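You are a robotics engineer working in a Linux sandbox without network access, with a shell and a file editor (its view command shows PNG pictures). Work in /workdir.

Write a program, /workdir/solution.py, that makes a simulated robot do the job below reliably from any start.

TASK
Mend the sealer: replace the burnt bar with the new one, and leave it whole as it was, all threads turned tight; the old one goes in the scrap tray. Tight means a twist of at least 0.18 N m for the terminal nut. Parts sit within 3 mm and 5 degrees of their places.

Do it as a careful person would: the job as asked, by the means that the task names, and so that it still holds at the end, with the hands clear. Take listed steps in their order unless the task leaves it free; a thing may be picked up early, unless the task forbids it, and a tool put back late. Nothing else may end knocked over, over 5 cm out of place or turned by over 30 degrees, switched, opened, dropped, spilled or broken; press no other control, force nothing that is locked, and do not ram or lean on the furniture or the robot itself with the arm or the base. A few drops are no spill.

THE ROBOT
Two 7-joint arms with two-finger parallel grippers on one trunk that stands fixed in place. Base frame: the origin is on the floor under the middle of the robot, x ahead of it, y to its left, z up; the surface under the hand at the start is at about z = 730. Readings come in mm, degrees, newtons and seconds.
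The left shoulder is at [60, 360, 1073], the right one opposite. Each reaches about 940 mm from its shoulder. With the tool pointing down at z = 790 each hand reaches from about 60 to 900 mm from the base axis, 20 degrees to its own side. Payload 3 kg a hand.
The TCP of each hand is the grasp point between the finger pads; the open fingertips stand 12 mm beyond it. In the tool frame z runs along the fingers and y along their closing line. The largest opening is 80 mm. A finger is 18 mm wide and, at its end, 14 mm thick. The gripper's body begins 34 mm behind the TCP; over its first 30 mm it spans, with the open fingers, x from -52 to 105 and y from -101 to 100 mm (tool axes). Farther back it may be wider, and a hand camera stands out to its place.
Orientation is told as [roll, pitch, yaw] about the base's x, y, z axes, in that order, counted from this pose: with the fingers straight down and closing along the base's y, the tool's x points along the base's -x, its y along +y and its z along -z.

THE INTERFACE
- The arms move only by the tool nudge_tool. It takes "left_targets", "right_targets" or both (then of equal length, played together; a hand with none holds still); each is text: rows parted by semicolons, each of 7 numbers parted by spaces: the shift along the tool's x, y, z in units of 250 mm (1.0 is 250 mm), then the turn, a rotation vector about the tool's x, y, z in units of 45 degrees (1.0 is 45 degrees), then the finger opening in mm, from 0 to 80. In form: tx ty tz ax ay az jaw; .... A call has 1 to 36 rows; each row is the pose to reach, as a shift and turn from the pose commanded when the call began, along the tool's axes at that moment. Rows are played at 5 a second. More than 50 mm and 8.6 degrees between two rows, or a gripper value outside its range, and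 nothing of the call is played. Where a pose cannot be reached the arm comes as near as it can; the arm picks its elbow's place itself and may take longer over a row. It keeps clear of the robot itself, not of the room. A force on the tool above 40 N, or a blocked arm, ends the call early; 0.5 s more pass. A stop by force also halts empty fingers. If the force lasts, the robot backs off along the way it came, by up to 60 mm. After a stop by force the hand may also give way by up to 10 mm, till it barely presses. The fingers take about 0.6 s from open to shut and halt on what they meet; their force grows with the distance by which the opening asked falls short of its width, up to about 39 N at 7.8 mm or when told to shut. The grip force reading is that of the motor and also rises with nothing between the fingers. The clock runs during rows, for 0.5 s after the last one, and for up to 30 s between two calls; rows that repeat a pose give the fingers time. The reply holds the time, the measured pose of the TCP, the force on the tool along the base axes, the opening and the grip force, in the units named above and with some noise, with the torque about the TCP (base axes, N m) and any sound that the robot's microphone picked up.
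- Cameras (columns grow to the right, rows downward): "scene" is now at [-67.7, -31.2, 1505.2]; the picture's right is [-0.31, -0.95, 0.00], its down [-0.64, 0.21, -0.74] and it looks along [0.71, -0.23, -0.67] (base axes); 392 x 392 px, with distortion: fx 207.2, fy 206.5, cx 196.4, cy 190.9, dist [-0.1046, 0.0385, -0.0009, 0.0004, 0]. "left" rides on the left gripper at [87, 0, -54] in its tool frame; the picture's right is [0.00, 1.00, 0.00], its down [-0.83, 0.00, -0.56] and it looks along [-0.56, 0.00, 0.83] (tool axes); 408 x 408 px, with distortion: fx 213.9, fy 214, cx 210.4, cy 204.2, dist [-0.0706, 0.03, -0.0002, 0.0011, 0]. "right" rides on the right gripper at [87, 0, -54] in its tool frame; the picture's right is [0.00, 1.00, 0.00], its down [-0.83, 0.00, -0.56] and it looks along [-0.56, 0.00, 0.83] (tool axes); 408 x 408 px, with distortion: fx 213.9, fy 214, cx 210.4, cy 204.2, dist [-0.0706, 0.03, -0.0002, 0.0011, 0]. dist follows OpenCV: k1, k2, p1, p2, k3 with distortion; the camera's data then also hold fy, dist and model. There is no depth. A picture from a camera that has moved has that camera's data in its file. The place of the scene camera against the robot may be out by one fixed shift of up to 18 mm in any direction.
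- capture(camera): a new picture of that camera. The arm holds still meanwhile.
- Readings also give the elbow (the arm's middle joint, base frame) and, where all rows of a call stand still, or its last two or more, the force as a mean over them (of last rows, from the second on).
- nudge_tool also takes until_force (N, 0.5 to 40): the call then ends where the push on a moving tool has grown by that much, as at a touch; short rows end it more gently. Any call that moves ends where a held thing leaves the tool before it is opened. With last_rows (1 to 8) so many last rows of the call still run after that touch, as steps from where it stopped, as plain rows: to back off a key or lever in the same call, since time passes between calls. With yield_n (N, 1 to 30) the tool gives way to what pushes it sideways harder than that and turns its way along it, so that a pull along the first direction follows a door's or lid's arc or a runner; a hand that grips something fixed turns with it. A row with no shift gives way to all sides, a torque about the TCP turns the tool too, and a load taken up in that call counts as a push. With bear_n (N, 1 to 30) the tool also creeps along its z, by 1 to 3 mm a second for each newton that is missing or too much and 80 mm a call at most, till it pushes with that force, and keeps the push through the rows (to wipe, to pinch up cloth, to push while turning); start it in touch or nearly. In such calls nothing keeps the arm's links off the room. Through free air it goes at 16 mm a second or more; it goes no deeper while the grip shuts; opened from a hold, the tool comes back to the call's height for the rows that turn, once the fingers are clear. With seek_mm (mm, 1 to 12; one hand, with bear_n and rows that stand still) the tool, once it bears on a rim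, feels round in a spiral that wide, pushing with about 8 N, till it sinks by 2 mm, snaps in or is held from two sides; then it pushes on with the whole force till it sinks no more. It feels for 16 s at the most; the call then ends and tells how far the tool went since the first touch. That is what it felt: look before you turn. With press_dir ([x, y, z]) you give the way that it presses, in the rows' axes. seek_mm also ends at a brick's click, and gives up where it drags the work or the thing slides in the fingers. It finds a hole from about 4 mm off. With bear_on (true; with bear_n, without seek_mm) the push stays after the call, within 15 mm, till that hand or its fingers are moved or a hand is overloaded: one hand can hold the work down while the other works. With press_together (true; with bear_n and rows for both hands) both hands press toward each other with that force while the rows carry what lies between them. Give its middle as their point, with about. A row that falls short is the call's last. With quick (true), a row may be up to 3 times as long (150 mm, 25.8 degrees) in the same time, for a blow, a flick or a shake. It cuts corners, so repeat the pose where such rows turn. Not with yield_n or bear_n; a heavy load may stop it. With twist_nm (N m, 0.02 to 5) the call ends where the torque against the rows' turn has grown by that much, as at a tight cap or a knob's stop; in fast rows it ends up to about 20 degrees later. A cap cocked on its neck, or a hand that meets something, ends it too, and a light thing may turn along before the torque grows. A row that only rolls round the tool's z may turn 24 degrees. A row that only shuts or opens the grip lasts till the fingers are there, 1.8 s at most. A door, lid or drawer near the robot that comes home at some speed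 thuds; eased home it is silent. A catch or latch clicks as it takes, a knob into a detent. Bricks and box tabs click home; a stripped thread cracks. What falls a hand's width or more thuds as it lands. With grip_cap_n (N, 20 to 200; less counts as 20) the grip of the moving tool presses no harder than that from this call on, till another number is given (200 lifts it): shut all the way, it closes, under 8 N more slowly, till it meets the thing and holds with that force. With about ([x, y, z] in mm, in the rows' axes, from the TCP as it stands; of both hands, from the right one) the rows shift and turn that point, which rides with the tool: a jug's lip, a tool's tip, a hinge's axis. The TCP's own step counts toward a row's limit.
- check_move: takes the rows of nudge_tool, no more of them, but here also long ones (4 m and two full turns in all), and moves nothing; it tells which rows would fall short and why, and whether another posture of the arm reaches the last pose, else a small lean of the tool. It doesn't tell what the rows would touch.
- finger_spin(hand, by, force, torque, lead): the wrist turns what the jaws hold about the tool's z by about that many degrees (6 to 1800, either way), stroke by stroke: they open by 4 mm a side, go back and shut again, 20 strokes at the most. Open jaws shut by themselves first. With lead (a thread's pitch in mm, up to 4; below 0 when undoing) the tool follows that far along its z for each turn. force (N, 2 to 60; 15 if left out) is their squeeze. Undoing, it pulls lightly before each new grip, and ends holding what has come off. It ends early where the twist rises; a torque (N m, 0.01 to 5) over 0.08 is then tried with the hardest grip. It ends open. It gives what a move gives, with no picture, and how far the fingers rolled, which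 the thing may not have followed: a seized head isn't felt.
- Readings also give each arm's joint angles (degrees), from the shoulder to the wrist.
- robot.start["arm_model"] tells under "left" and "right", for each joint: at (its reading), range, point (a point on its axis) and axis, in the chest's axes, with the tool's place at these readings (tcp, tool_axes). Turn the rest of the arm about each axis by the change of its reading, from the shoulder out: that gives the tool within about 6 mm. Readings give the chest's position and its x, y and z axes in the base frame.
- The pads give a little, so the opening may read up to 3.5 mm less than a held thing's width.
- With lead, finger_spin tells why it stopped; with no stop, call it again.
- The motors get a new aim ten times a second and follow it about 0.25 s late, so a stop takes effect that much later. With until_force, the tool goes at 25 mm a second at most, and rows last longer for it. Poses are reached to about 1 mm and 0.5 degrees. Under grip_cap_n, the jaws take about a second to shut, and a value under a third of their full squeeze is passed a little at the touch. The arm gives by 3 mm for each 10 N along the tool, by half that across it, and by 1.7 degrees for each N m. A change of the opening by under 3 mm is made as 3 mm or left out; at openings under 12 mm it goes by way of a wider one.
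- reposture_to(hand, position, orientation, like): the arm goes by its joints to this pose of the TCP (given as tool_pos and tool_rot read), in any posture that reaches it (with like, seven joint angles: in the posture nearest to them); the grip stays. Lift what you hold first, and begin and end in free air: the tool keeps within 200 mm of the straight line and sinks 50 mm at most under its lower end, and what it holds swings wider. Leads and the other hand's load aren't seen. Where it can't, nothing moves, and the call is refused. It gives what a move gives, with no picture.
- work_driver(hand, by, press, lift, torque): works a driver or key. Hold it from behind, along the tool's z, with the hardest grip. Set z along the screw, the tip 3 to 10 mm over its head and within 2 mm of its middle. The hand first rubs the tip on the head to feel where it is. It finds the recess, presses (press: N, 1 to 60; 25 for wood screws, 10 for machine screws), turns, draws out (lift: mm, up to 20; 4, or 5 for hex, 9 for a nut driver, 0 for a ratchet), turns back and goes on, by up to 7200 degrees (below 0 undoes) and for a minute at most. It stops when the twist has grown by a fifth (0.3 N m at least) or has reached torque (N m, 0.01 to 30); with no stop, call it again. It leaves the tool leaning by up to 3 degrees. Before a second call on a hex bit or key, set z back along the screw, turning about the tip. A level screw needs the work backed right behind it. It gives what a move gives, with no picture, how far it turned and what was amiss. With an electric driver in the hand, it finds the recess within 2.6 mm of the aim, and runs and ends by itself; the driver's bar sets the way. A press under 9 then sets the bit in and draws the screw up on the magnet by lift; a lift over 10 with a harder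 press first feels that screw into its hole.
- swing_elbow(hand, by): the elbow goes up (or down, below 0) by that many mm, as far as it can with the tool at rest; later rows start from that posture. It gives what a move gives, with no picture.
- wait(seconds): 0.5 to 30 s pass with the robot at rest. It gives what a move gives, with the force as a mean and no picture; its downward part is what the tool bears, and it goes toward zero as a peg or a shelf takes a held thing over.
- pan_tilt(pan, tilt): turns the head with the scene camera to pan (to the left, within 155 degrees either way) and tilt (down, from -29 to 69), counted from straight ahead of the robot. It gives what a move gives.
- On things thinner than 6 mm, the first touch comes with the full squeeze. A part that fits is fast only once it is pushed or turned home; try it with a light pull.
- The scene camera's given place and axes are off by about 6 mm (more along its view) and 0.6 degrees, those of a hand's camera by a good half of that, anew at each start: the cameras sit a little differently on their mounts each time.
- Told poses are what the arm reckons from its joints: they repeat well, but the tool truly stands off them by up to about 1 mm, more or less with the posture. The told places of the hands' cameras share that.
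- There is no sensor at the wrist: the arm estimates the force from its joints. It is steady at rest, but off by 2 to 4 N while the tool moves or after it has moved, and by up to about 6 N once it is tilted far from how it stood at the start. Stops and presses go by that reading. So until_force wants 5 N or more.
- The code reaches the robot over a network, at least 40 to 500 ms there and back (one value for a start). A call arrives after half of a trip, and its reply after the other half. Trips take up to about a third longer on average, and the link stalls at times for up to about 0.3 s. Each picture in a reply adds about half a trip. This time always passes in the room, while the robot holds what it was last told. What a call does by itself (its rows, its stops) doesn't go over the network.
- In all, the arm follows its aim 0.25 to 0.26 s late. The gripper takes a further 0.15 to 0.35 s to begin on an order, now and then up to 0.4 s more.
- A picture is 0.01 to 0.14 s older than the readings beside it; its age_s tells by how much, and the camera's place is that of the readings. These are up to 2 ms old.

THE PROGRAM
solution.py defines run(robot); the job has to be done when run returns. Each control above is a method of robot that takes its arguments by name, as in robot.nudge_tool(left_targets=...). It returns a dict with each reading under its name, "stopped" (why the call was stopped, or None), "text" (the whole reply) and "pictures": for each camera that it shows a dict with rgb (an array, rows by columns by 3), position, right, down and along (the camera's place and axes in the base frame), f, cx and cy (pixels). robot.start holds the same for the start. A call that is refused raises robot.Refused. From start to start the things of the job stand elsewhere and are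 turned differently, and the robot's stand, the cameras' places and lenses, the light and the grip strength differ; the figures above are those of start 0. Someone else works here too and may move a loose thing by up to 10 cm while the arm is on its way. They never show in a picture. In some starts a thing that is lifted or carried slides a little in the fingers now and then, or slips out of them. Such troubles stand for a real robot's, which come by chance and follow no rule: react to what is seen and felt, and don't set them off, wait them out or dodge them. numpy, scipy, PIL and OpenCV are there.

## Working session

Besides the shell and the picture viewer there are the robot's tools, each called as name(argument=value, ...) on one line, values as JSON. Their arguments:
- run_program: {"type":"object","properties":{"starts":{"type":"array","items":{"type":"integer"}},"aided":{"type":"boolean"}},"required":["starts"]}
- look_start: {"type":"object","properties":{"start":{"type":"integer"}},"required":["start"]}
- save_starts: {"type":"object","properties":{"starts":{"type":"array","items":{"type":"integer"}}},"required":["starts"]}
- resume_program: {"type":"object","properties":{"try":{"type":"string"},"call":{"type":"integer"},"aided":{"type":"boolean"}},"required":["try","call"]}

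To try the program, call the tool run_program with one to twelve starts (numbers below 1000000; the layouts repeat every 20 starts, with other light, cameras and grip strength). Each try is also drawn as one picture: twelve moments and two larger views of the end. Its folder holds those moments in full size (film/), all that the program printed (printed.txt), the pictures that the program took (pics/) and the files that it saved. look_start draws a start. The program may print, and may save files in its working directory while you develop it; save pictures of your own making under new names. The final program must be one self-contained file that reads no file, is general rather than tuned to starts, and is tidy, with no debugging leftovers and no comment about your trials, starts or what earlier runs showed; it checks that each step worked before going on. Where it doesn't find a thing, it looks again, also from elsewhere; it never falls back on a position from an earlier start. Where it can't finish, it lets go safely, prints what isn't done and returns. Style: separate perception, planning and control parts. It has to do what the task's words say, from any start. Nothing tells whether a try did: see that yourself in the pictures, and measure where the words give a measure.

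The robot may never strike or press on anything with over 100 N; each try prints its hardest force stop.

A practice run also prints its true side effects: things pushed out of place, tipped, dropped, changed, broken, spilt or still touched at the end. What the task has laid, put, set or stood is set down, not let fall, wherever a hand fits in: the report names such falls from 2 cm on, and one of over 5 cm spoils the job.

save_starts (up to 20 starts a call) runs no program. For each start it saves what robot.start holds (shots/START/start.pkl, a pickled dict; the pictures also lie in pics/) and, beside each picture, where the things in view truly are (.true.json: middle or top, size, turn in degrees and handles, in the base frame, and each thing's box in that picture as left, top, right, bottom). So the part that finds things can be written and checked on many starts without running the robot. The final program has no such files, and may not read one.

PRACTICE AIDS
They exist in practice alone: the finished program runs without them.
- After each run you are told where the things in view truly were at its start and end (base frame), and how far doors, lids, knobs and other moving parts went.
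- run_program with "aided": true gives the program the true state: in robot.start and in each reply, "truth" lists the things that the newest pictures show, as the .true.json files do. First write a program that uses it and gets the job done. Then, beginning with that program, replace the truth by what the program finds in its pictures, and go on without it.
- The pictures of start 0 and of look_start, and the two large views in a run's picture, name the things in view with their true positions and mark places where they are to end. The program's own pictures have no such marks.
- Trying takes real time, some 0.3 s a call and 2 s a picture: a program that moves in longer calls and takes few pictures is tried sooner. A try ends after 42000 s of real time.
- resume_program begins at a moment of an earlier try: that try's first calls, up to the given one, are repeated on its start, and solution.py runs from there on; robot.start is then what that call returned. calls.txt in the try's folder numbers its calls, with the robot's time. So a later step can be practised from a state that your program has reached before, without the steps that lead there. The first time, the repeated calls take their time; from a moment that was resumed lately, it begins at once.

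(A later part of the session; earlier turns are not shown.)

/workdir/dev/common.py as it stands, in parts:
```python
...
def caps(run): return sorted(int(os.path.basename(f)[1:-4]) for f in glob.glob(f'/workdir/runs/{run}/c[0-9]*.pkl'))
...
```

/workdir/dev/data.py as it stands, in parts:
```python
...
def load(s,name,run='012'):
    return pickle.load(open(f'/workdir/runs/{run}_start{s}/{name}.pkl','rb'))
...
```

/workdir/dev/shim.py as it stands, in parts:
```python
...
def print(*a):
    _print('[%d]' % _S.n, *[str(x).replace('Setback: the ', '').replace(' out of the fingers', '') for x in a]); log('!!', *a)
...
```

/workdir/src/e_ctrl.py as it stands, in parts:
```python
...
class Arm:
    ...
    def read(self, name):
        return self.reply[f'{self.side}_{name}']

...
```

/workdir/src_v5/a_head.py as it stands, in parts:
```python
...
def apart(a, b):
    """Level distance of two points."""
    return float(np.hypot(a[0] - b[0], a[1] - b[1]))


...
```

run_program(starts=[20,21,24,26,28,29,32], aided=true)

```text
start 20: the program ran to its end; ended at 988 s after 436 calls; force stops 0; side effects: none; picture: runs/034_start20/film.png
truly, at the start (base frame, mm): new bar middle [533.0, -28.0, 747.0], turned -91.0 degrees; terminal nut middle [688.0, -45.0, 811.0], turned -90.0 degrees; terminal nut middle [688.0, -245.0, 811.0], turned -90.0 degrees; burnt bar middle [688.0, -145.0, 799.0], turned -90.0 degrees; sealer scrap top [542.0, -357.0, 734.0], turned -76.0 degrees; sealer press arm middle [688.0, -348.0, 987.0], turned to 100.0 degrees (shut 0.0, open 100.0); filling funnel middle [708.0, 190.0, 782.0], turned -90.0 degrees; thumb nut middle [568.0, 220.0, 737.0], turned -90.0 degrees; bar rest middle [533.0, -28.0, 736.0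], turned -91.0 degrees; funnel rest middle [708.0, 190.0, 745.0], turned -90.0 degrees; ring arm middle [553.0, 347.0, 738.0], turned 0.0 degrees; scrap tray middle [542.0, -357.0, 741.0], turned -76.0 degrees; filling stand base middle [688.0, 350.0, 819.0], turned -90.0 degrees; bag sealer middle [685.0, -181.0, 788.0], turned -90.0 degrees; spacer sleeve middle [633.0, 475.0, 797.0], turned -90.0 degrees; sealer leaflet middle [869.0, -147.0, 863.0], turned -87.0 degrees
truly, at the end (base frame, mm): new bar middle [688.0, -146.0, 799.0], turned -91.0 degrees; terminal nut middle [688.0, -45.0, 811.0], turned 11.0 degrees; terminal nut middle [687.0, -245.0, 811.0], turned 18.0 degrees; burnt bar middle [539.0, -367.0, 739.0], turned -76.0 degrees; sealer scrap top [541.0, -357.0, 734.0], turned -76.0 degrees; sealer press arm middle [686.0, -348.0, 987.0], turned to 100.0 degrees (shut 0.0, open 100.0); bag sealer middle [684.0, -181.0, 788.0], turned -90.0 degrees; sealer leaflet middle [869.0, -147.0, 863.0], turned -87.0 degrees; bar rest middle [533.0, -28.0, 736.0], turned -91.0 degrees; scrap tray middle [541.0, -357.0, 741.0], turned -76.0 degrees; ring arm middle [553.0, 347.0, 738.0], turned 0.0 degrees; spacer sleeve middle [633.0, 475.0, 797.0], turned -90.0 degrees; thumb nut middle [568.0, 220.0, 737.0], turned -90.0 degrees; bag spout middle [578.0, 545.0, 763.0], turned -90.0 degrees; filling funnel middle [708.0, 190.0, 782.0], turned -90.0 degrees; filling stand base middle [688.0, 350.0, 819.0], turned -90.0 degrees
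truly, parts that move: sealer press arm turns from 0 (shut) to 100 (open) degrees: 100 at the start, 100 to 100 on the way, 100 at the end
[161] outer nut is not where it was.
[415] The sealer is mended.

start 21: the program ran to its end; ended at 1130 s after 465 calls; force stops 0; side effects: none; picture: runs/034_start21/film.png
truly, at the start (base frame, mm): new bar middle [595.0, -58.0, 747.0], turned -92.0 degrees; terminal nut middle [688.0, -45.0, 811.0], turned -90.0 degrees; terminal nut middle [688.0, -245.0, 811.0], turned -90.0 degrees; burnt bar middle [688.0, -145.0, 799.0], turned -90.0 degrees; sealer scrap top [497.0, -307.0, 734.0], turned -95.0 degrees; sealer press arm middle [688.0, -348.0, 987.0], turned to 100.0 degrees (shut 0.0, open 100.0); filling funnel middle [708.0, 190.0, 782.0], turned -90.0 degrees; scrap tray middle [497.0, -307.0, 741.0], turned -95.0 degrees; bar rest middle [595.0, -58.0, 736.0], turned -92.0 degrees; funnel rest middle [708.0, 190.0, 745.0], turned -90.0 degrees; sealer leaflet middle [895.0, -120.0, 863.0], turned -97.0 degrees; bag sealer middle [685.0, -181.0, 788.0], turned -90.0 degrees; thumb nut middle [568.0, 220.0, 737.0], turned -90.0 degrees; filling stand base middle [688.0, 350.0, 819.0], turned -90.0 degrees
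truly, at the end (base frame, mm): new bar middle [687.0, -146.0, 799.0], turned -90.0 degrees; terminal nut middle [687.0, -45.0, 811.0], turned 13.0 degrees; terminal nut middle [687.0, -245.0, 811.0], turned 8.0 degrees; burnt bar middle [498.0, -308.0, 739.0], turned -95.0 degrees; sealer scrap top [497.0, -307.0, 734.0], turned -95.0 degrees; sealer press arm middle [688.0, -348.0, 987.0], turned to 100.0 degrees (shut 0.0, open 100.0); bag sealer middle [684.0, -181.0, 788.0], turned -90.0 degrees; bar rest middle [596.0, -58.0, 736.0], turned -92.0 degrees; sealer leaflet middle [895.0, -120.0, 863.0], turned -97.0 degrees; scrap tray middle [497.0, -307.0, 741.0], turned -95.0 degrees; ring arm middle [553.0, 348.0, 738.0], turned 0.0 degrees; spacer sleeve middle [633.0, 475.0, 797.0], turned -90.0 degrees; thumb nut middle [568.0, 220.0, 737.0], turned -90.0 degrees; bag spout middle [578.0, 545.0, 763.0], turned -90.0 degrees; filling funnel middle [708.0, 190.0, 782.0], turned -90.0 degrees; filling stand base middle [688.0, 350.0, 819.0], turned -90.0 degrees
truly, parts that move: sealer press arm turns from 0 (shut) to 100 (open) degrees: 100 at the start, 100 to 100 on the way, 100 at the end
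[450] The sealer is mended.

start 24: the program ran to its end; ended at 908 s after 438 calls; force stops 0; side effects: none; picture: runs/034_start24/film.png
truly, at the start (base frame, mm): new bar middle [528.0, -97.0, 747.0], turned -89.0 degrees; terminal nut middle [688.0, -95.0, 811.0], turned -90.0 degrees; terminal nut middle [688.0, -295.0, 811.0], turned -90.0 degrees; burnt bar middle [688.0, -195.0, 799.0], turned -90.0 degrees; sealer scrap top [531.0, -404.0, 734.0], turned -73.0 degrees; filling funnel middle [708.0, 140.0, 782.0], turned -90.0 degrees; thumb nut middle [568.0, 170.0, 737.0], turned -90.0 degrees; sealer press arm middle [688.0, -398.0, 987.0], turned to 100.0 degrees (shut 0.0, open 100.0); funnel rest middle [708.0, 140.0, 745.0], turned -90.0 degrees; scrap tray middle [531.0, -404.0, 741.0], turned -73.0 degrees; bar rest middle [528.0, -97.0, 736.0], turned -89.0 degrees; bag sealer middle [685.0, -231.0, 788.0], turned -90.0 degrees; filling stand base middle [688.0, 300.0, 819.0], turned -90.0 degrees; ring arm middle [553.0, 298.0, 738.0], turned 0.0 degrees; sealer leaflet middle [902.0, -194.0, 863.0], turned -93.0 degrees
truly, at the end (base frame, mm): new bar middle [687.0, -195.0, 799.0], turned -90.0 degrees; terminal nut middle [688.0, -95.0, 811.0], turned 16.0 degrees; terminal nut middle [687.0, -295.0, 811.0], turned 38.0 degrees; burnt bar middle [532.0, -400.0, 739.0], turned -74.0 degrees; sealer scrap top [531.0, -404.0, 734.0], turned -73.0 degrees; sealer press arm middle [686.0, -398.0, 987.0], turned to 100.0 degrees (shut 0.0, open 100.0); bag sealer middle [684.0, -231.0, 788.0], turned -90.0 degrees; bar rest middle [528.0, -97.0, 736.0], turned -89.0 degrees; sealer leaflet middle [902.0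, -194.0, 863.0], turned -93.0 degrees; scrap tray middle [531.0, -404.0, 741.0], turned -73.0 degrees; spacer sleeve middle [633.0, 425.0, 797.0], turned -90.0 degrees; ring arm middle [553.0, 298.0, 738.0], turned 0.0 degrees; bag spout middle [578.0, 495.0, 763.0], turned -90.0 degrees; thumb nut middle [568.0, 170.0, 737.0], turned -90.0 degrees; filling funnel middle [708.0, 140.0, 782.0], turned -90.0 degrees; filling stand base middle [688.0, 300.0, 819.0], turned -90.0 degrees
truly, parts that move: sealer press arm turns from 0 (shut) to 100 (open) degrees: 100 at the start, 100 to 100 on the way, 100 at the end
[423] The sealer is mended.

start 26: the program ran to its end; ended at 1068 s after 504 calls; force stops 0; side effects: none; picture: runs/034_start26/film.png
truly, at the start (base frame, mm): new bar middle [515.0, -60.0, 747.0], turned -75.0 degrees; terminal nut middle [688.0, -45.0, 811.0], turned -90.0 degrees; terminal nut middle [688.0, -245.0, 811.0], turned -90.0 degrees; burnt bar middle [688.0, -145.0, 799.0], turned -90.0 degrees; sealer scrap top [529.0, -365.0, 734.0], turned -99.0 degrees; sealer press arm middle [688.0, -348.0, 987.0], turned to 100.0 degrees (shut 0.0, open 100.0); scrap tray middle [529.0, -365.0, 741.0], turned -99.0 degrees; filling funnel middle [708.0, 190.0, 782.0], turned -90.0 degrees; bar rest middle [515.0, -60.0, 736.0], turned -75.0 degrees; bag sealer middle [685.0, -181.0, 788.0], turned -90.0 degrees; funnel rest middle [708.0, 190.0, 745.0], turned -90.0 degrees; thumb nut middle [568.0, 220.0, 737.0], turned -90.0 degrees; sealer leaflet middle [917.0, -158.0, 863.0], turned -91.0 degrees
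truly, at the end (base frame, mm): new bar middle [689.0, -146.0, 799.0], turned -91.0 degrees; terminal nut middle [690.0, -45.0, 811.0], turned 17.0 degrees; terminal nut middle [688.0, -245.0, 811.0], turned 7.0 degrees; burnt bar middle [530.0, -365.0, 739.0], turned -99.0 degrees; sealer scrap top [530.0, -365.0, 734.0], turned -99.0 degrees; sealer press arm middle [687.0, -348.0, 987.0], turned to 100.0 degrees (shut 0.0, open 100.0); bag sealer middle [685.0, -181.0, 788.0], turned -91.0 degrees; bar rest middle [515.0, -60.0, 736.0], turned -75.0 degrees; sealer leaflet middle [917.0, -158.0, 863.0], turned -91.0 degrees; ring arm middle [553.0, 348.0, 738.0], turned 0.0 degrees; scrap tray middle [530.0, -365.0, 741.0], turned -99.0 degrees; spacer sleeve middle [633.0, 475.0, 797.0], turned -90.0 degrees; thumb nut middle [568.0, 220.0, 737.0], turned -90.0 degrees; bag spout middle [578.0, 545.0, 763.0], turned -90.0 degrees; filling funnel middle [708.0, 190.0, 782.0], turned -90.0 degrees; filling stand base middle [688.0, 350.0, 819.0], turned -90.0 degrees
truly, parts that move: sealer press arm turns from 0 (shut) to 100 (open) degrees: 100 at the start, 100 to 100 on the way, 100 at the end
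[325] inner nut is not where it was.
[483] The sealer is mended.

start 28: the program ran to its end; ended at 1027 s after 402 calls; force stops 0; side effects: none; picture: runs/034_start28/film.png
truly, at the start (base frame, mm): new bar middle [477.0, -137.0, 747.0], turned -86.0 degrees; terminal nut middle [688.0, -45.0, 811.0], turned -90.0 degrees; terminal nut middle [688.0, -245.0, 811.0], turned -90.0 degrees; burnt bar middle [688.0, -145.0, 799.0], turned -90.0 degrees; sealer scrap top [566.0, -352.0, 734.0], turned -93.0 degrees; sealer press arm middle [688.0, -348.0, 987.0], turned to 100.0 degrees (shut 0.0, open 100.0); filling funnel middle [708.0, 190.0, 782.0], turned -90.0 degrees; scrap tray middle [566.0, -352.0, 741.0], turned -93.0 degrees; bar rest middle [477.0, -137.0, 736.0], turned -86.0 degrees; bag sealer middle [685.0, -181.0, 788.0], turned -90.0 degrees; thumb nut middle [568.0, 220.0, 737.0], turned -90.0 degrees; funnel rest middle [708.0, 190.0, 745.0], turned -90.0 degrees; ring arm middle [553.0, 347.0, 738.0], turned 0.0 degrees; filling stand base middle [688.0, 350.0, 819.0], turned -90.0 degrees
truly, at the end (base frame, mm): new bar middle [688.0, -146.0, 799.0], turned -90.0 degrees; terminal nut middle [688.0, -45.0, 811.0], turned 7.0 degrees; terminal nut middle [687.0, -245.0, 811.0], turned 19.0 degrees; burnt bar middle [563.0, -353.0, 739.0], turned -93.0 degrees; sealer scrap top [562.0, -352.0, 734.0], turned -93.0 degrees; sealer press arm middle [687.0, -348.0, 987.0], turned to 100.0 degrees (shut 0.0, open 100.0); bag sealer middle [684.0, -181.0, 788.0], turned -90.0 degrees; bar rest middle [477.0, -137.0, 736.0], turned -86.0 degrees; scrap tray middle [562.0, -352.0, 741.0], turned -93.0 degrees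; sealer leaflet middle [904.0, -263.0, 863.0], turned -95.0 degrees; ring arm middle [553.0, 347.0, 738.0], turned 0.0 degrees; spacer sleeve middle [633.0, 475.0, 797.0], turned -90.0 degrees; thumb nut middle [568.0, 220.0, 737.0], turned -90.0 degrees; bag spout middle [578.0, 545.0, 763.0], turned -90.0 degrees; filling funnel middle [708.0, 190.0, 782.0], turned -90.0 degrees; filling stand base middle [688.0, 350.0, 819.0], turned -90.0 degrees
truly, parts that move: sealer press arm turns from 0 (shut) to 100 (open) degrees: 100 at the start, 100 to 100 on the way, 100 at the end
[387] The sealer is mended.

start 29: the program ran to its end; ended at 948 s after 424 calls; force stops 0; side effects: none; picture: runs/034_start29/film.png
truly, at the start (base frame, mm): new bar middle [459.0, -40.0, 747.0], turned -102.0 degrees; terminal nut middle [638.0, -45.0, 811.0], turned -90.0 degrees; terminal nut middle [638.0, -245.0, 811.0], turned -90.0 degrees; burnt bar middle [638.0, -145.0, 799.0], turned -90.0 degrees; sealer scrap top [475.0, -350.0, 734.0], turned -71.0 degrees; sealer press arm middle [638.0, -348.0, 987.0], turned to 100.0 degrees (shut 0.0, open 100.0); scrap tray middle [475.0, -350.0, 741.0], turned -71.0 degrees; bag sealer middle [635.0, -181.0, 788.0], turned -90.0 degrees; bar rest middle [459.0, -40.0, 736.0], turned -102.0 degrees; thumb nut middle [518.0, 220.0, 737.0], turned -90.0 degrees; filling funnel middle [658.0, 190.0, 782.0], turned -90.0 degrees
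truly, at the end (base frame, mm): new bar middle [636.0, -145.0, 799.0], turned -90.0 degrees; terminal nut middle [635.0, -45.0, 811.0], turned 11.0 degrees; terminal nut middle [636.0, -245.0, 811.0], turned 12.0 degrees; burnt bar middle [476.0, -348.0, 739.0], turned -72.0 degrees; sealer scrap top [475.0, -350.0, 734.0], turned -71.0 degrees; sealer press arm middle [636.0, -348.0, 987.0], turned to 100.0 degrees (shut 0.0, open 100.0); bag sealer middle [633.0, -181.0, 788.0], turned -90.0 degrees; bar rest middle [459.0, -40.0, 736.0], turned -102.0 degrees; sealer leaflet middle [825.0, -136.0, 863.0], turned -82.0 degrees; ring arm middle [503.0, 347.0, 738.0], turned 0.0 degrees; spacer sleeve middle [583.0, 475.0, 797.0], turned -90.0 degrees; scrap tray middle [475.0, -350.0, 741.0], turned -71.0 degrees; thumb nut middle [518.0, 220.0, 737.0], turned -90.0 degrees; bag spout middle [528.0, 545.0, 763.0], turned -90.0 degrees; filling funnel middle [658.0, 190.0, 782.0], turned -90.0 degrees; filling stand base middle [638.0, 350.0, 819.0], turned -90.0 degrees
truly, parts that move: sealer press arm turns from 0 (shut) to 100 (open) degrees: 100 at the start, 100 to 100 on the way, 100 at the end
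[409] The sealer is mended.

start 32: the program ran to its end; ended at 1168 s after 525 calls; force stops 0; side effects: none; picture: runs/034_start32/film.png
truly, at the start (base frame, mm): new bar middle [458.0, -85.0, 747.0], turned -80.0 degrees; terminal nut middle [638.0, -95.0, 811.0], turned -90.0 degrees; terminal nut middle [638.0, -295.0, 811.0], turned -90.0 degrees; burnt bar middle [638.0, -195.0, 799.0], turned -90.0 degrees; sealer scrap top [486.0, -381.0, 734.0], turned -86.0 degrees; sealer press arm middle [638.0, -398.0, 987.0], turned to 100.0 degrees (shut 0.0, open 100.0); scrap tray middle [486.0, -381.0, 741.0], turned -86.0 degrees; filling funnel middle [658.0, 140.0, 782.0], turned -90.0 degrees; sealer leaflet middle [800.0, -152.0, 863.0], turned -92.0 degrees; bag sealer middle [635.0, -231.0, 788.0], turned -90.0 degrees; funnel rest middle [658.0, 140.0, 745.0], turned -90.0 degrees; bar rest middle [458.0, -85.0, 736.0], turned -80.0 degrees; thumb nut middle [518.0, 170.0, 737.0], turned -90.0 degrees
truly, at the end (base frame, mm): new bar middle [636.0, -195.0, 799.0], turned -90.0 degrees; terminal nut middle [637.0, -95.0, 811.0], turned 22.0 degrees; terminal nut middle [636.0, -295.0, 811.0], turned 38.0 degrees; burnt bar middle [479.0, -378.0, 739.0], turned -85.0 degrees; sealer scrap top [485.0, -382.0, 734.0], turned -85.0 degrees; sealer press arm middle [635.0, -398.0, 987.0], turned to 100.0 degrees (shut 0.0, open 100.0); bag sealer middle [633.0, -231.0, 788.0], turned -90.0 degrees; sealer leaflet middle [800.0, -152.0, 863.0], turned -92.0 degrees; bar rest middle [458.0, -85.0, 736.0], turned -80.0 degrees; spacer sleeve middle [583.0, 425.0, 797.0], turned -90.0 degrees; scrap tray middle [485.0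, -382.0, 741.0], turned -85.0 degrees; ring arm middle [503.0, 298.0, 738.0], turned 0.0 degrees; bag spout middle [528.0, 495.0, 763.0], turned -90.0 degrees; thumb nut middle [518.0, 170.0, 737.0], turned -90.0 degrees; filling stand base middle [638.0, 300.0, 819.0], turned -90.0 degrees; filling funnel middle [658.0, 140.0, 782.0], turned -90.0 degrees
truly, parts that move: sealer press arm turns from 0 (shut) to 100 (open) degrees: 100 at the start, 100 to 100 on the way, 100 at the end
[104] burnt bar slipped.
[200] outer nut is not where it was.
[494] The sealer is mended.
```

View /workdir/runs/034_start32/film.png

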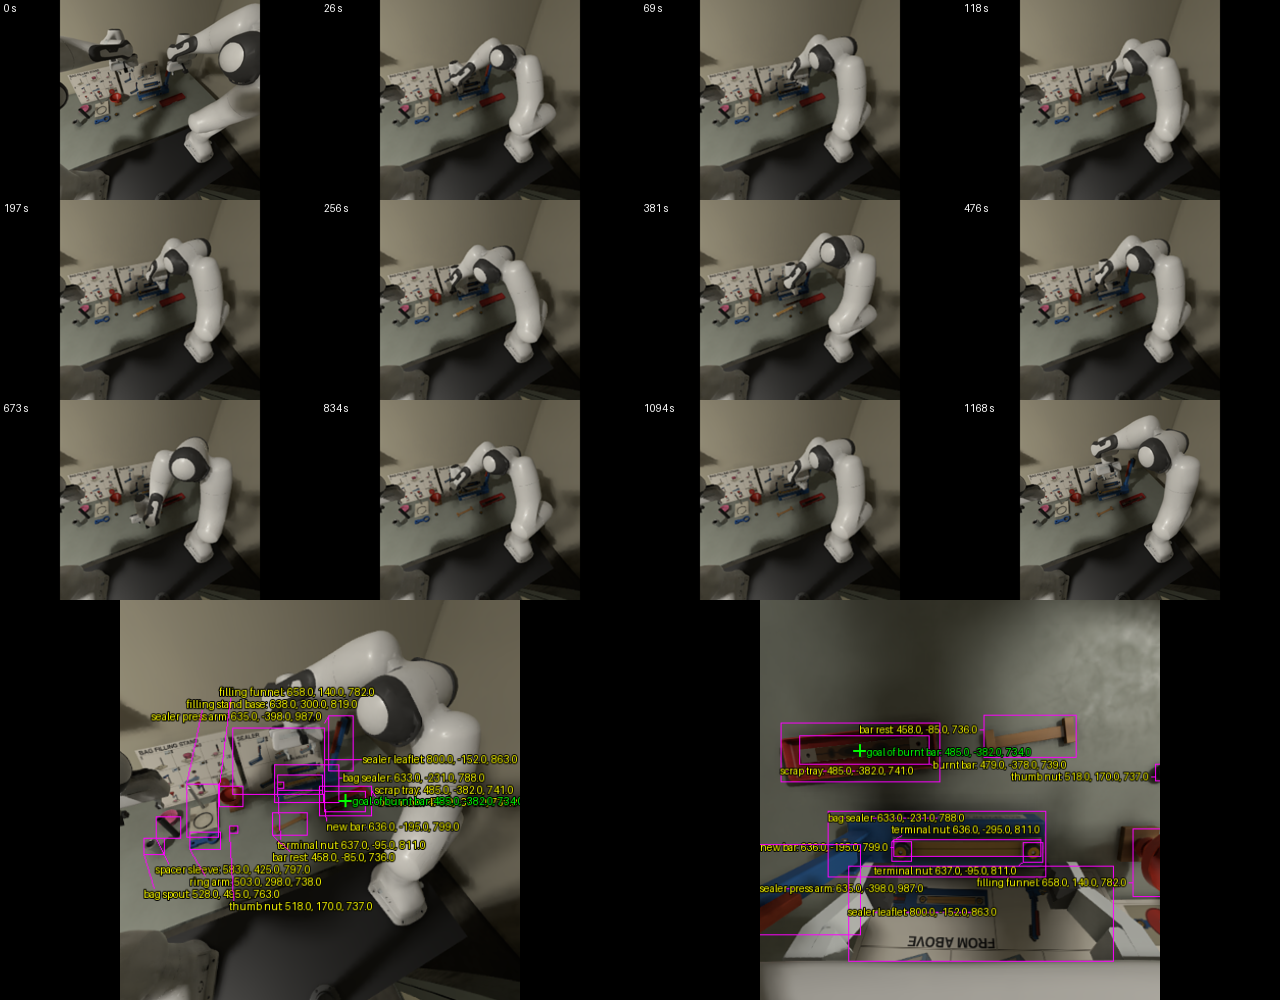

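```bash
cd /workdir && for r in runs/034_*; do echo $r; grep -h '# bed\|# tight\|# peck\|# bar try\|# nut in hand' $r/trace.txt | sed -e 's/  */ /g' | cut -c1-130; done | head -120
```

```text
runs/034_start20
 # bed [-0.26 0.02] 0.19 [ 687.84 -144.98 794.4 ] [0.62 0.88] [0.89 1. ]
 # bed [-0.26 0.14] -0.11 [ 687.58 -144.85 794.4 ] [0.6 0.96] [0.93 1. ]
 # bar try [0 0 0] False [-0.01 -0.13 16.85]
 # bed [ 0.01 -0.18] 0.10 [ 687.58 -145.03 794.4 ] [0.76 0.96] [0.9 0.98]
 # bed [-0.04 0.16] -0.03 [ 687.54 -144.87 794.4 ] [0.66 0.91] [0.89 0.99]
 # nut in hand [ 0.46 -0.25 -1.18] [ 0.77 -0.18 -1.45]
 # peck [0 0 0] [-0.09 -0.11 -5.65]
 # tight 79 0.02 0.05 0.16 [ 0.05 0.08 -0.08 -0.02 0.22 0.24 0.35 0.4 ]
 # bed [0.9 0.16] -0.25 [ 688.44 -144.71 794.4 ] [0.73 0.91] [0.91 0.97]
 # nut in hand [ 0.35 0.09 -1.01] [-0.24 -0.16 -0.78]
 # peck [0 0 0] [-0.3 -0.28 -6.22]
 # tight 31 0.02 0.05 0.09 [0.03 0.07 0.12 0.12 0.24 0.35 0.18 0.44]
runs/034_start21
 # bed [-0.08 0.02] 0.09 [ 687.97 -144.85 794.2 ] [0.55 0.93] [0.89 1. ]
 # bed [ 0.01 -0.15] -0.02 [ 687.98 -144.99 794.2 ] [0.65 0.95] [0.94 1. ]
 # bar try [0 0 0] False [-0.22 -0.3 16.94]
 # bed [-0.01 0.1 ] 0.01 [ 687.97 -144.89 794.2 ] [0.52 0.93] [0.89 0.97]
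 # nut in hand [-0.32 0.07 -0.9 ] [-2.85 0.07 0.21]
 # peck [0 0 0] [ 0.29 -0.23 -0.21]
 # peck [0 0 0] [ 1.19 0.27 -1.31]
 # peck [1 0 0] [-0.01 0.07 -7.31]
 # tight 79 -0.04 0.09 0.11 [-0.01 0.09 0.14 0.2 0.13 0.21 0.28 0.59]
 # bed [-0.61 0.2 ] 0.07 [ 687.36 -144.7 794.2 ] [0.8 0.92] [0.9 0.97]
 # nut in hand [-0.18 0.12 -1.34] [-1.1 0.01 -0.6 ]
 # peck [0 0 0] [ 0.39 -0.56 -6.3 ]
 # tight 70 -0.07 0.09 0.13 [-0.18 0.08 -0.03 0.2 0.13 0.25 0.21 0.34]
runs/034_start24
 # bed [-0.71 0.05] 0.14 [ 687.02 -195.02 793.8 ] [0.54 0.79] [0.92 1. ]
 # bed [-0.3 0.26] -0.06 [ 686.72 -194.76 793.8 ] [0.64 0.96] [0.97 1. ]
 # bar try [0 0 0] False [-0.27 -0.39 16.7 ]
 # bed [-0.01 -0.22] -0.02 [ 686.71 -194.98 793.8 ] [0.54 0.81] [0.95 0.99]
 # nut in hand [ 0.2 0.19 -0.69] [-2.13 -0.04 0.37]
 # peck [0 0 0] [ 1.09 0.05 -7.07]
 # tight 78 0.10 0.07 0.27 [0.11 0.27 0.3 0.25 0.2 0.37 0.48 0.44]
 # bed [0.7 0.38] -0.17 [ 687.41 -194.6 793.8 ] [0.68 0.8 ] [0.89 0.96]
 # nut in hand [ 0.16 0.07 -1.02] [-1.02 -0.09 -0.51]
 # peck [0 0 0] [ 0.28 -0.45 -1.09]
 # peck [0 0 0] [-0.22 -0.35 -6.39]
 # tight 62 0.03 0.08 0.21 [-0.1 -0.01 0.04 0.05 0.02 0.31 0.24 0.36]
runs/034_start26
 # bed [-0.1 0.21] 0.08 [ 687.93 -143.91 794.4 ] [0.69 0.93] [0.88 1. ]
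 # bed [-0.06 0. ] 0.02 [ 687.87 -143.91 794.4 ] [0.49 0.98] [0.94 1. ]
 # bar try [0 0 0] False [ 0.08 0.36 17.31]
 # bed [-0.04 0.1 ] 0.06 [ 687.83 -143.81 794.4 ] [0.66 0.97] [0.89 0.97]
 # nut in hand [ 0.26 0.53 -1.51] [ 1.22 -0.13 5.18]
 # peck [0 0 0] [-0.42 -0.22 0.62]
 # peck [0 0 0] [-0.72 -0.32 -5.08]
 # tight 101 0.17 0.10 0.35 [0.03 0.07 0.21 0.26 0.32 0.45 0.41 0.64]
 # bed [1.19 0.08] -0.39 [ 689.02 -143.73 794.4 ] [0.69 0.95] [0.89 0.94]
 # bed [0.05 0.36] -0.06 [ 689.07 -143.38 794.4 ] [0.87 0.93] [0.9 0.95]
 # nut in hand [-0.33 -0.08 -0.5 ] [-0.58 -0.15 -0.49]
 # peck [0 0 0] [-0.08 -0.47 -6.31]
 # tight 64 0.12 0.14 0.41 [ 0.18 -0.03 0.12 0.15 0.27 0.28 0.44 0.52]
runs/034_start28
 # bed [-0.13 0.09] 0.01 [ 688.22 -145.89 794.7 ] [0.65 0.96] [0.88 0.99]
 # bed [ 0. -0.04] 0.03 [ 688.23 -145.93 794.7 ] [0.57 0.98] [0.92 1. ]
 # bar try [0 0 0] False [-0.25 -0.01 16.87]
 # bed [ 0. -0.04] 0.02 [ 688.23 -145.97 794.7 ] [0.79 0.97] [0.89 0.98]
 # nut in hand [-0.26 0.16 -1.47] [-1.08 0.03 -0.8 ]
 # peck [0 0 0] [-0.68 -0.2 -6.7 ]
 # tight 57 0.09 0.11 0.33 [0.27 0.33 0.23 0.21 0.03 0.51 0.4 0.39]
 # bed [0.12 0.05] -0.14 [ 688.35 -145.92 794.7 ] [0.71 0.96] [0.89 0.96]
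 # nut in hand [-0.11 0.18 -0.5 ] [-0.92 0.03 -0.03]
 # peck [0 0 0] [ 0.32 -0.69 -6.57]
 # tight 39 0.09 0.09 0.26 [0.09 0.08 0.24 0.2 0.19 0.33 0.48 0.52]
runs/034_start29
 # bed [-0.92 0.02] 0.05 [ 637.07 -145.37 794.4 ] [0.59 0.95] [0.91 1. ]
 # bed [-0.15 0.15] -0.05 [ 636.92 -145.22 794.4 ] [0.78 0.98] [0.95 1. ]
 # bar try [0 0 0] False [ 0.47 -0.08 16.93]
 # bed [ 0.11 -0.12] 0.07 [ 637.03 -145.34 794.4 ] [0.58 0.99] [0.93 0.95]
 # nut in hand [ 0.08 0.56 -0.45] [-0.5 -0.09 -0.32]
 # peck [0 0 0] [-0.03 -0.15 -6.18]
 # tight 76 0.06 0.09 0.28 [0.22 0.15 0.15 0.14 0.02 0.32 0.41 0.28]
 # bed [-0.98 0.27] 0.23 [ 636.06 -145.07 794.4 ] [0.58 0.97] [0.88 0.96]
 # nut in hand [ 0.04 0.36 -0.96] [-0.82 -0.09 -0.4 ]
 # peck [0 0 0] [ 0.48 -0.63 -6.5 ]
 # tight 59 0.04 0.09 0.24 [0.2 0.08 0.26 0.19 0.07 0.25 0.32 0.51]
runs/034_start32
 # bed [-0.81 0.2 ] 0.03 [ 637.54 -195.04 794.5 ] [0.48 0.93] [0.88 0.99]
 # bed [-0.11 -0.21] -0.01 [ 637.43 -195.26 794.5 ] [0.8 0.96] [0.94 1. ]
 # bed [-0.02 0.1 ] -0.05 [ 637.4 -195.16 794.5 ] [0.8 0.98] [0.94 1. ]
 # bed [0.16 0.11] -0.00 [ 637.57 -195.05 794.5 ] [0.44 0.96] [0.96 1. ]
 # bar try [0 0 0] False [ 0.06 0.18 16.67]
 # bed [-0.1 -0.19] 0.02 [ 637.47 -195.24 794.5 ] [0.75 0.89] [0.88 0.97]
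 # bed [-0.07 -0.14] 0.02 [ 637.39 -195.38 794.5 ] [0.53 0.92] [0.88 0.98]
 # nut in hand [ 0.04 -0.13 -1.24] [-0.33 -0.12 -1.06]
 # peck [0 0 0] [ 0.01 -0.05 -6.54]
 # tight 77 0.10 0.06 0.21 [0.03 0.08 0.07 0.29 0.24 0.41 0.44 0.56]
 # bed [0.06 0.68] 0.01 [ 637.45 -194.7 794.5 ] [0.51 0.91] [0.87 0.95]
 # nut in hand [ 0.19 0.04 -1. ] [-0.13 -0.14 -1.04]
 # peck [0 0 0] [-0.27 -0.69 -6.26]
 # tight 55 0.08 0.09 0.26 [0.15 0.06 0.07 0.22 0.24 0.33 0.35 0.44]
```

```bash
cd /workdir && cat > /tmp/c4.py <<'E'
import glob,re,numpy as np
np.set_printoptions(precision=2,suppress=True,linewidth=200)
S=[]
for f in sorted(glob.glob('/workdir/runs/0[23]*/trace.txt')):
    cur=[]
    for l in open(f):
        if ' nudge tighten<' in l: cur.append(float(re.search(r' T (\S+)',l).group(1)))
        elif '# tight' in l: S.append((f.split('/')[-2],np.array(cur))); cur=[]
        elif '# not tight' in l: print('not tight',f,len(cur)); cur=[]
print(len(S))
M=[];tails=[]
for r,t in S:
    if len(t)<16: print('short',r,t); continue
    m=max(np.mean(t[i-3:i])-min(np.median(t[:i-3]),.2) for i in range(4,len(t)-7))
    M.append(m); tails.append(t[-14:]-np.median(t[:-8]))
    
M=np.array(M); print(np.sort(M)[::-1][:20]); tails=np.array(tails); print(tails.mean(0)); print(tails.std(0)); print(np.sort([len(t) for r,t in S]))
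print(np.sort([np.std(t[:-8]) for r,t in S if len(t)>16]))
print('autocorr',np.mean([np.corrcoef(t[:-9],t[1:-8])[0,1] for r,t in S if len(t)>30]))
for r,t in S:
    if len(t)>16 and np.mean(t[-7:-3])-np.median(t[:-8])<0.04: print(r,len(t),t[-12:]-np.median(t[:-8]),np.std(t[:-8]).round(2))
E
python3 /tmp/c4.py
```

```text
49
[0.27 0.24 0.23 0.2  0.18 0.17 0.16 0.16 0.16 0.16 0.15 0.15 0.15 0.14 0.14 0.14 0.14 0.14 0.13 0.13]
[-0.03 -0.01 -0.   -0.    0.01  0.02  0.02  0.05  0.07  0.1   0.11  0.26  0.33  0.42]
[0.08 0.07 0.08 0.08 0.08 0.09 0.1  0.12 0.1  0.1  0.08 0.06 0.07 0.09]
[ 24  31  39  40  52  53  54  55  55  55  55  55  56  57  57  59  60  62  64  64  64  66  67  68  69  70  73  75  76  77  77  77  78  78  78  78  79  79  79  80  80  80  80  83  90 101 103 104 124]
[0.05 0.05 0.05 0.05 0.06 0.06 0.06 0.06 0.06 0.06 0.06 0.07 0.07 0.07 0.07 0.07 0.07 0.07 0.07 0.07 0.07 0.07 0.07 0.07 0.08 0.08 0.08 0.08 0.08 0.08 0.08 0.09 0.09 0.09 0.09 0.09 0.09 0.09 0.09
 0.09 0.09 0.09 0.09 0.09 0.1  0.1  0.1  0.11 0.14]
autocorr 0.30453787080245365
021_start30 64 [-0.03  0.12  0.07  0.04  0.   -0.09  0.01  0.03  0.1   0.25  0.27  0.49] 0.09
021_start31 54 [ 0.    0.09  0.12  0.06 -0.05 -0.1   0.08 -0.09  0.12  0.2   0.22  0.43] 0.06
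021_start33 80 [-0.07 -0.1  -0.04  0.05  0.02  0.11 -0.05  0.05  0.03  0.27  0.28  0.39] 0.07
021_start33 69 [-0.03 -0.02  0.01 -0.06 -0.1  -0.04 -0.06  0.16  0.07  0.25  0.36  0.4 ] 0.05
028_start41 90 [ 0.1  -0.05  0.11  0.06 -0.07  0.03 -0.02  0.04  0.06  0.18  0.34  0.43] 0.08
028_start44 124 [ 0.01 -0.14 -0.04 -0.08 -0.08 -0.15  0.08 -0.03  0.07  0.19  0.36  0.44] 0.07
028_start49 67 [ 0.05 -0.03 -0.06  0.01 -0.05 -0.05  0.05  0.13 -0.06  0.22  0.4   0.32] 0.09
033_start42 40 [ 0.07  0.03 -0.21 -0.12 -0.12 -0.14 -0.01  0.2   0.07  0.38  0.32  0.4 ] 0.08
033_start43 55 [-0.09 -0.06  0.06  0.03 -0.02 -0.02 -0.14  0.03  0.17  0.26  0.23  0.35] 0.08
033_start43 55 [-0.03 -0.07  0.02  0.01 -0.05 -0.08  0.05 -0.12  0.09  0.23  0.29  0.39] 0.07
033_start44 60 [ 0.05  0.07  0.   -0.07 -0.09 -0.15 -0.05  0.05  0.1   0.26  0.31  0.3 ] 0.07
034_start20 79 [-0.04  0.02 -0.06  0.03  0.03  0.06 -0.1  -0.04  0.2   0.22  0.33  0.38] 0.05
034_start24 62 [-0.08  0.02 -0.01  0.03 -0.12 -0.03  0.02  0.03  0.    0.29  0.22  0.34] 0.08
034_start26 64 [-0.21 -0.06 -0.07  0.05  0.08 -0.12  0.02  0.05  0.18  0.19  0.34  0.43] 0.14
```

```bash
cd /workdir && grep -il 'crack\|strip' runs/*/printed.txt runs/*/trace.txt runs/*/calls.txt 2>/dev/null; cat /tmp/x_tq.py | head -50; for r in runs/01[4678]* runs/019*; do echo "== $r"; head -c 1500 $r/printed.txt; done
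```

```text
def _experiment(robot):
    arm = Arm(robot, 'right')
    def nut(r):
        t = [t for t in r.get('truth') or [] if t['name'] == 'terminal nut' and abs(t['centre'][1] + 45) < 8 and t['centre'][0] > 660]
        return t and (t[0]['yaw'], t[0]['centre'][2])
    c = arm.pose.place.copy()
    print('start', c, hand_angles(arm.pose), nut(robot.capture(camera='right')))
    def sweep(y0, y1, step):
        out = []
        for y in np.arange(y0 + step, y1 + step / 2, step):
            arm.play([(hand_at(c, y), 0.0)])
            arm.aim = hand_at(c, y)
            r = arm.reply
            snd = [l for l in r['text'].split('\n') if 'heard' in l]
            out.append('%.0f/%.1f:%.2f:%s%s' % (y, hand_angles(arm.pose)[0] - y, arm.read('ft_torque')[2], nut(r) and nut(r)[0], snd or ''))
        print(' '.join(out), 'w', arm.width)
    y = hand_angles(arm.pose)[0]
    arm.strokes(c, (-60, 60), 1, -1, 0.0) if False else None
    arm.move(hand_at(c, -20), opening=0.0)
    sweep(-20, -60, -4)
    arm.strokes(c, (60, 60), 1, -1, 0.0)
    sweep(60, 20, -2)
    sweep(20, 50, 2)
== runs/014_start0
[6 6s]   calibrated 2 1.0 198.88 [ 0.  -0.3  1.5] [ 687.4  -145.96  794.  ] 90.38
[12 12s]   calibrated 5 1.0 201.06 [ 3.2 -1.4  0.1] [ 687.87 -145.26  794.  ] 90.0
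[15 19s]   touch 0.39999999999997726
[25 30s]   calibrated 9 1.0 200.61 [ 2.9 -1.3  0.3] [ 687.97 -145.12  794.4 ] 90.03
[51 170s]   nut in hand [-0.34  0.41 -1.5 ] [-0.1   0.02 -1.61] 1.0 fixed z [-0.29  0.02 -1.5 ]
[54 177s]   parked at [ 477.9 -174.4  745.4] table 730.4
[75 268s]   nut in hand [-0.11 -0.22 -1.6 ] [ 0.62 -0.02 -1.68] 1.0 fixed z [ 0.48 -0.03 -1.6 ]
[78 277s]   parked at [468.1 -45.  745.5] table 730.4
[84 287s]   sealer [-0.25  0.69  0.  ] 0.1 [ 687.72 -144.43  794.4 ] 0.81
[93 297s]   tray release [ 536.2 -357.1  749. ] [104.1  -4.2  -0.2]
[96 307s]   laid True [ 0.4 -0.3 -0.1]
[103 324s]   sealer [-0.08 -0.64  0.  ] -0.16 [ 687.64 -145.07  794.4 ] 0.82
[105 326s]   bar at [532.9 -28.  752.8] 88.7 1.0 grip [0. 0. 1.] [88.7  0.   0. ]
[110 331s]   bar in hand [-0.02  0.    0.82] [ 0.14 -0.07  1.77] [-0.59  0.13  0.25] 1.0
[112 334s]   bar in hand [ 0.14 -0.07  1.77] [0.14 0.03 1.73] [-1.12  0.96  0.23] 1.0
[116 338s]   try 0 0 [ 0.07 -0.3  23.97] 0.16 False [ 0.15  0.2  18.77] 0.16 [-1.0, -1.1, 0.8]
[117 338s]   bar in hand [0.14 0.03 1.73] [0.11 0.04 1.73] [-1.57  0.66  0.2 ] 1.0
[118 342s]   seated [-0.15 -0.1   0.77]
[121 344s]   lies [-0.18  0.12  0.24] 0.07 0.99
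[125 354s]   sealer [0.07 0.24 0.  ] 0.13 [ 687.72 -144.83  794.4 ] 0.73
[127 358s]   nut at [467.35 -44.83 745.4 ] 1.0
[131 362s]== runs/016_start1
[1 467s] start [687.1 -45.2 819.6] [60.1  0.3 -0.1] (142.0, 812.0)
[12 479s] -24/0.0:0.15:57.0 -28/-0.2:0.09:53.0 -32/0.0:0.15:49.0 -36/0.2:0.07:46.0 -40/-0.1:0.12:41.0 -44/-0.1:0.08:37.0 -48/0.0:-0.04:33.0 -52/0.1:0.15:29.0 -56/0.5:0.30:26.0 -60/0.5:0.28:22.0 w 26.9
[33 501s] 58/0.7:0.26:21.0 56/0.6:0.26:20.0 54/0.7:0.41:18.0 52/0.8:0.27:16.0 50/0.7:0.30:14.0 48/0.6:0.07:13.0 46/0.7:0.40:11.0 44/1.1:0.35:10.0 42/1.0:0.53:8.0 40/1.0:0.65:6.0 38/0.9:0.72:5.0 36/1.0:0.67:3.0 34/1.1:0.78:2.0 32/1.0:0.69:1.0 30/0.9:0.64:1.0 28/0.8:0.65:1.0 26/0.7:0.50:0.0 24/0.8:0.54:0.0 22/0.8:0.38:0.0 20/0.6:0.31:0.0 w 27.3
[48 515s] 22/-0.6:-0.24:0.0 24/-0.4:0.06:0.0 26/-0.2:-0.02:0.0 28/-0.2:-0.07:0.0 30/0.0:-0.10:0.0 32/0.0:0.06:0.0 34/0.1:0.17:0.0 36/-0.5:-0.25:1.0 38/-0.9:-0.37:1.0 40/-0.9:-0.43:2.0 42/-0.5:-0.26:4.0 44/-0.7:-0.36:5.0 46/-0.4:-0.19:8.0 48/-0.7:-0.32:9.0 50/-0.4:-0.03:11.0 w 26.2
== runs/017_start9
[1 187s] {'name': 'terminal nut', 'centre': [602.0, -439.0, 737.0], 'size': [28.0, 27.0, 15.0], 'yaw': -129.0, 'tilt': 180, 'foot_top_z': [730.0, 745.0]}
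n play
    self.reply = reply = self.robot.nudge_tool(**{f'{self.side}_targets': text}, **options)
                         ~~~~~~~~~~~~~~~~~~~~~^^^^^^^^^^^^^^^^^^^^^^^^^^^^^^^^^^^^^^^^^^^^^
  File "solution.py", line 1053, in call
    r = f(**kw)
           ~~~~~~~~~~~~^^
Refused: row 1 steps farther than a row can; nothing moved

n, another exception occurred:

Traceback (most recent call last):
  File "solution.py", line 1092, in run
    j.arm.holding = False
    ^^^^^
AttributeError: 'NoneType' object has no attribute 'arm'

== runs/018_start5
[1 177s] {'name': 'terminal nut', 'centre': [621.0, -260.0, 743.0], 'size': [28.0, 27.0, 15.0], 'yaw': 50.0, 'tilt': 90, 'foot_top_z': [726.0, 761.0]}
n play
    self.reply = reply = self.robot.nudge_tool(**{f'{self.side}_targets': text}, **options)
                         ~~~~~~~~~~~~~~~~~~~~~^^^^^^^^^^^^^^^^^^^^^^^^^^^^^^^^^^^^^^^^^^^^^
  File "solution.py", line 1053, in call
    r = f(**kw)
           ~~~~~~~~~~~~^^
Refused: row 1 steps farther than a row can; nothing moved

n, another exception occurred:

Traceback (most recent call last):
  File "solution.py", line 1092, in run
    j.arm.holding = False
    ^^^^^
AttributeError: 'NoneType' object has no attribute 'arm'

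== runs/019_start1
[1 375s] [686.4 -45.3 838.8] [196.82 292.05]
[7 383s] 2 0 [-0.9  0.5 -6.6] 4.1 [0.1, 1.4, 1.0] ['the right tool went since the first touch: [-3.4, 0.6, -7.1]', 'stopped in row 2 (right hand): it sank and bears again, or is held from two sides; the commanded pose is now the measured one'] [196.8  292.26]
[12 393s] 0 2.5 [-0.1  0.5 -6.9] 6.3 [1.0, 0.3, 2.0] ['the right tool went since the first touch: [-0.3, -2.3, -7.3]', 'stopped in row 2 (right hand): it sank and bears again, or is held from two sides; the commanded pose is now the measured one'] [196.75 291.83]
[16 400s] -3 0 [-1.5  0.4 -7.1] 4.0 [0.2, 0.6, 2.6] ['the right tool went since the first touch: [0.3, 0.3, -6.3]', 'stopped in row 2 (right hand): it sank and bears again, or is held from two sides; the commanded pose is now the measured one'] [196.8  292.11]
[20 410s] 2 -2 [-2.1  0.4 -6.9] 6.4 [0.8, 0.2, 2.7] ['the right tool went since the first touch: [-4.7, 2.2, -7.1]', 'stopped in row 2 (right hand): it sank and bears again, or is held from two sides; the commanded pose is now the measured one'] [196.75 292.49]
[29 420s] -1.2 0.8 [-2.7  0.6 -7.3] 2.9 [-0.6, 0.8, 2.4] ['the right tool went since the first touch: [-1.4, -0.5, -6.1]', 'stopped in row 2 (right hand): it sank and bears again, or is held from two sides; the commanded pose is now the measured one'] [196.67 292.61]
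```

```bash
cd /workdir && python3 - <<'E'
exec(open('/workdir/dev/lay.py').read())
import re
for run in sorted(os.listdir('runs')):
    if run[:3] not in ('021','028','033','034'): continue
    L=open(f'runs/{run}/trace.txt').read().split('\n'); n=0; out=[]
    for l in L:
        if l[:1].isdigit(): n=int(l.split()[0])
        if '# tight' in l:
            m=[c for c in caps(run) if c>n]
            if not m: continue
            d=pickle.load(open(f'/workdir/runs/{run}/c{m[0]:03d}.pkl','rb')); T=d['truth']; T=T['things'] if isinstance(T,dict) else T
            t=min((t for t in T or [] if t['name']=='terminal nut'),key=lambda t:apart(t['centre'],d['p']),default=None)
            w=l.split('[')[1].strip(']').split(); med=float(l.split()[3])
            out.append('%s yaw %s z %s tw %s'%(int(t['centre'][1]),t['yaw'],t['centre'][2],(np.array(w[-4:],float)-med)) if t else None)
    print(run,out,[x for x in re.findall(r'(?:inner|outer) nut (?:slipped|is not where)',open(f'runs/{run}/printed.txt').read())][:4])
E
```

```text
021_start20 [] []
021_start21 [] ['outer nut slipped']
021_start22 ['-45 yaw 17.0 z 811.0 tw [0.03 0.32 0.32 0.61]', '-246 yaw 19.0 z 811.0 tw [0.14 0.22 0.37 0.24]'] []
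021_start24 [] []
021_start26 [] []
021_start27 ['-45 yaw 16.0 z 811.0 tw [0.08 0.29 0.32 0.3 ]', '-245 yaw 20.0 z 811.0 tw [0.11 0.19 0.37 0.45]'] []
021_start28 [] []
021_start29 [] []
021_start30 ['-45 yaw 11.0 z 811.0 tw [0.03 0.2  0.3  0.4 ]', '-245 yaw 6.0 z 811.0 tw [0.09 0.24 0.26 0.48]'] []
021_start31 ['-45 yaw 21.0 z 811.0 tw [0.12 0.2  0.22 0.43]', '-245 yaw 17.0 z 811.0 tw [0.14 0.27 0.37 0.24]'] []
021_start32 ['-95 yaw 21.0 z 811.0 tw [0.14 0.22 0.26 0.37]'] ['inner nut is not where', 'inner nut is not where', 'inner nut is not where', 'inner nut is not where']
021_start33 ['-45 yaw 7.0 z 811.0 tw [0.03 0.26 0.28 0.38]', '-245 yaw 12.0 z 811.0 tw [0.06 0.24 0.35 0.39]'] []
028_start40 ['-45 yaw 11.0 z 811.0 tw [0.14 0.12 0.29 0.44]'] ['outer nut slipped', 'outer nut slipped', 'inner nut slipped']
028_start41 ['-45 yaw -66.0 z 811.0 tw [-0.05  0.24  0.2   0.41]', '-245 yaw 8.0 z 811.0 tw [0.05 0.17 0.33 0.42]'] ['inner nut slipped', 'outer nut slipped', 'inner nut slipped']
028_start44 ['-95 yaw 16.0 z 811.0 tw [0.07 0.19 0.36 0.44]', '-295 yaw -31.0 z 811.0 tw [0.1  0.28 0.43 0.6 ]'] ['inner nut slipped', 'outer nut slipped']
028_start49 ['-45 yaw -91.0 z 811.0 tw [0.12 0.29 0.43 0.58]', '-245 yaw -41.0 z 811.0 tw [-0.07  0.21  0.39  0.31]'] ['inner nut slipped', 'outer nut slipped']
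033_start40 ['-45 yaw -3.0 z 811.0 tw [-0.08  0.35  0.45  0.51]', '-245 yaw -35.0 z 811.0 tw [0.18 0.28 0.2  0.31]'] ['outer nut slipped', 'outer nut slipped', 'inner nut slipped']
033_start42 ['-45 yaw 65.0 z 811.0 tw [-0.08  0.16  0.35  0.41]', '-245 yaw 10.0 z 811.0 tw [0.07 0.37 0.31 0.39]'] ['inner nut slipped', 'outer nut slipped', 'outer nut slipped']
033_start43 ['-145 yaw 16.0 z 811.0 tw [0.17 0.26 0.23 0.35]', '-345 yaw 39.0 z 811.0 tw [0.09 0.23 0.29 0.39]'] ['inner nut slipped', 'outer nut slipped', 'inner nut slipped']
033_start44 ['-95 yaw 9.0 z 811.0 tw [0.11 0.2  0.44 0.45]', '-296 yaw -41.0 z 811.0 tw [0.1  0.26 0.31 0.3 ]'] ['inner nut slipped', 'outer nut slipped']
033_start45 ['-45 yaw 3.0 z 811.0 tw [0.2  0.34 0.2  0.45]', '-245 yaw 8.0 z 811.0 tw [0.09 0.24 0.41 0.53]'] []
033_start46 [] []
033_start47 [] ['inner nut slipped']
033_start48 ['-45 yaw 8.0 z 811.0 tw [0.2  0.24 0.36 0.41]'] ['inner nut slipped', 'inner nut slipped']
034_start20 ['-45 yaw 12.0 z 811.0 tw [0.2  0.22 0.33 0.38]', '-245 yaw 18.0 z 811.0 tw [0.22 0.33 0.16 0.42]'] ['outer nut is not where']
034_start21 ['-45 yaw 13.0 z 811.0 tw [0.17 0.25 0.32 0.63]', '-245 yaw 8.0 z 811.0 tw [0.2  0.32 0.28 0.41]'] []
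034_start24 ['-95 yaw 16.0 z 811.0 tw [0.1  0.27 0.38 0.34]', '-295 yaw 38.0 z 811.0 tw [-0.01  0.28  0.21  0.33]'] []
034_start26 ['-45 yaw 17.0 z 811.0 tw [0.15 0.28 0.24 0.47]', '-245 yaw 7.0 z 811.0 tw [0.15 0.16 0.32 0.4 ]'] ['inner nut is not where']
034_start28 ['-45 yaw 7.0 z 811.0 tw [-0.06  0.42  0.31  0.3 ]', '-245 yaw 19.0 z 811.0 tw [0.1  0.24 0.39 0.43]'] []
034_start29 ['-45 yaw 11.0 z 811.0 tw [-0.04  0.26  0.35  0.22]', '-245 yaw 12.0 z 811.0 tw [0.03 0.21 0.28 0.47]'] []
034_start32 ['-95 yaw 22.0 z 811.0 tw [0.14 0.31 0.34 0.46]', '-295 yaw 38.0 z 811.0 tw [0.16 0.25 0.27 0.36]'] ['outer nut is not where']
```

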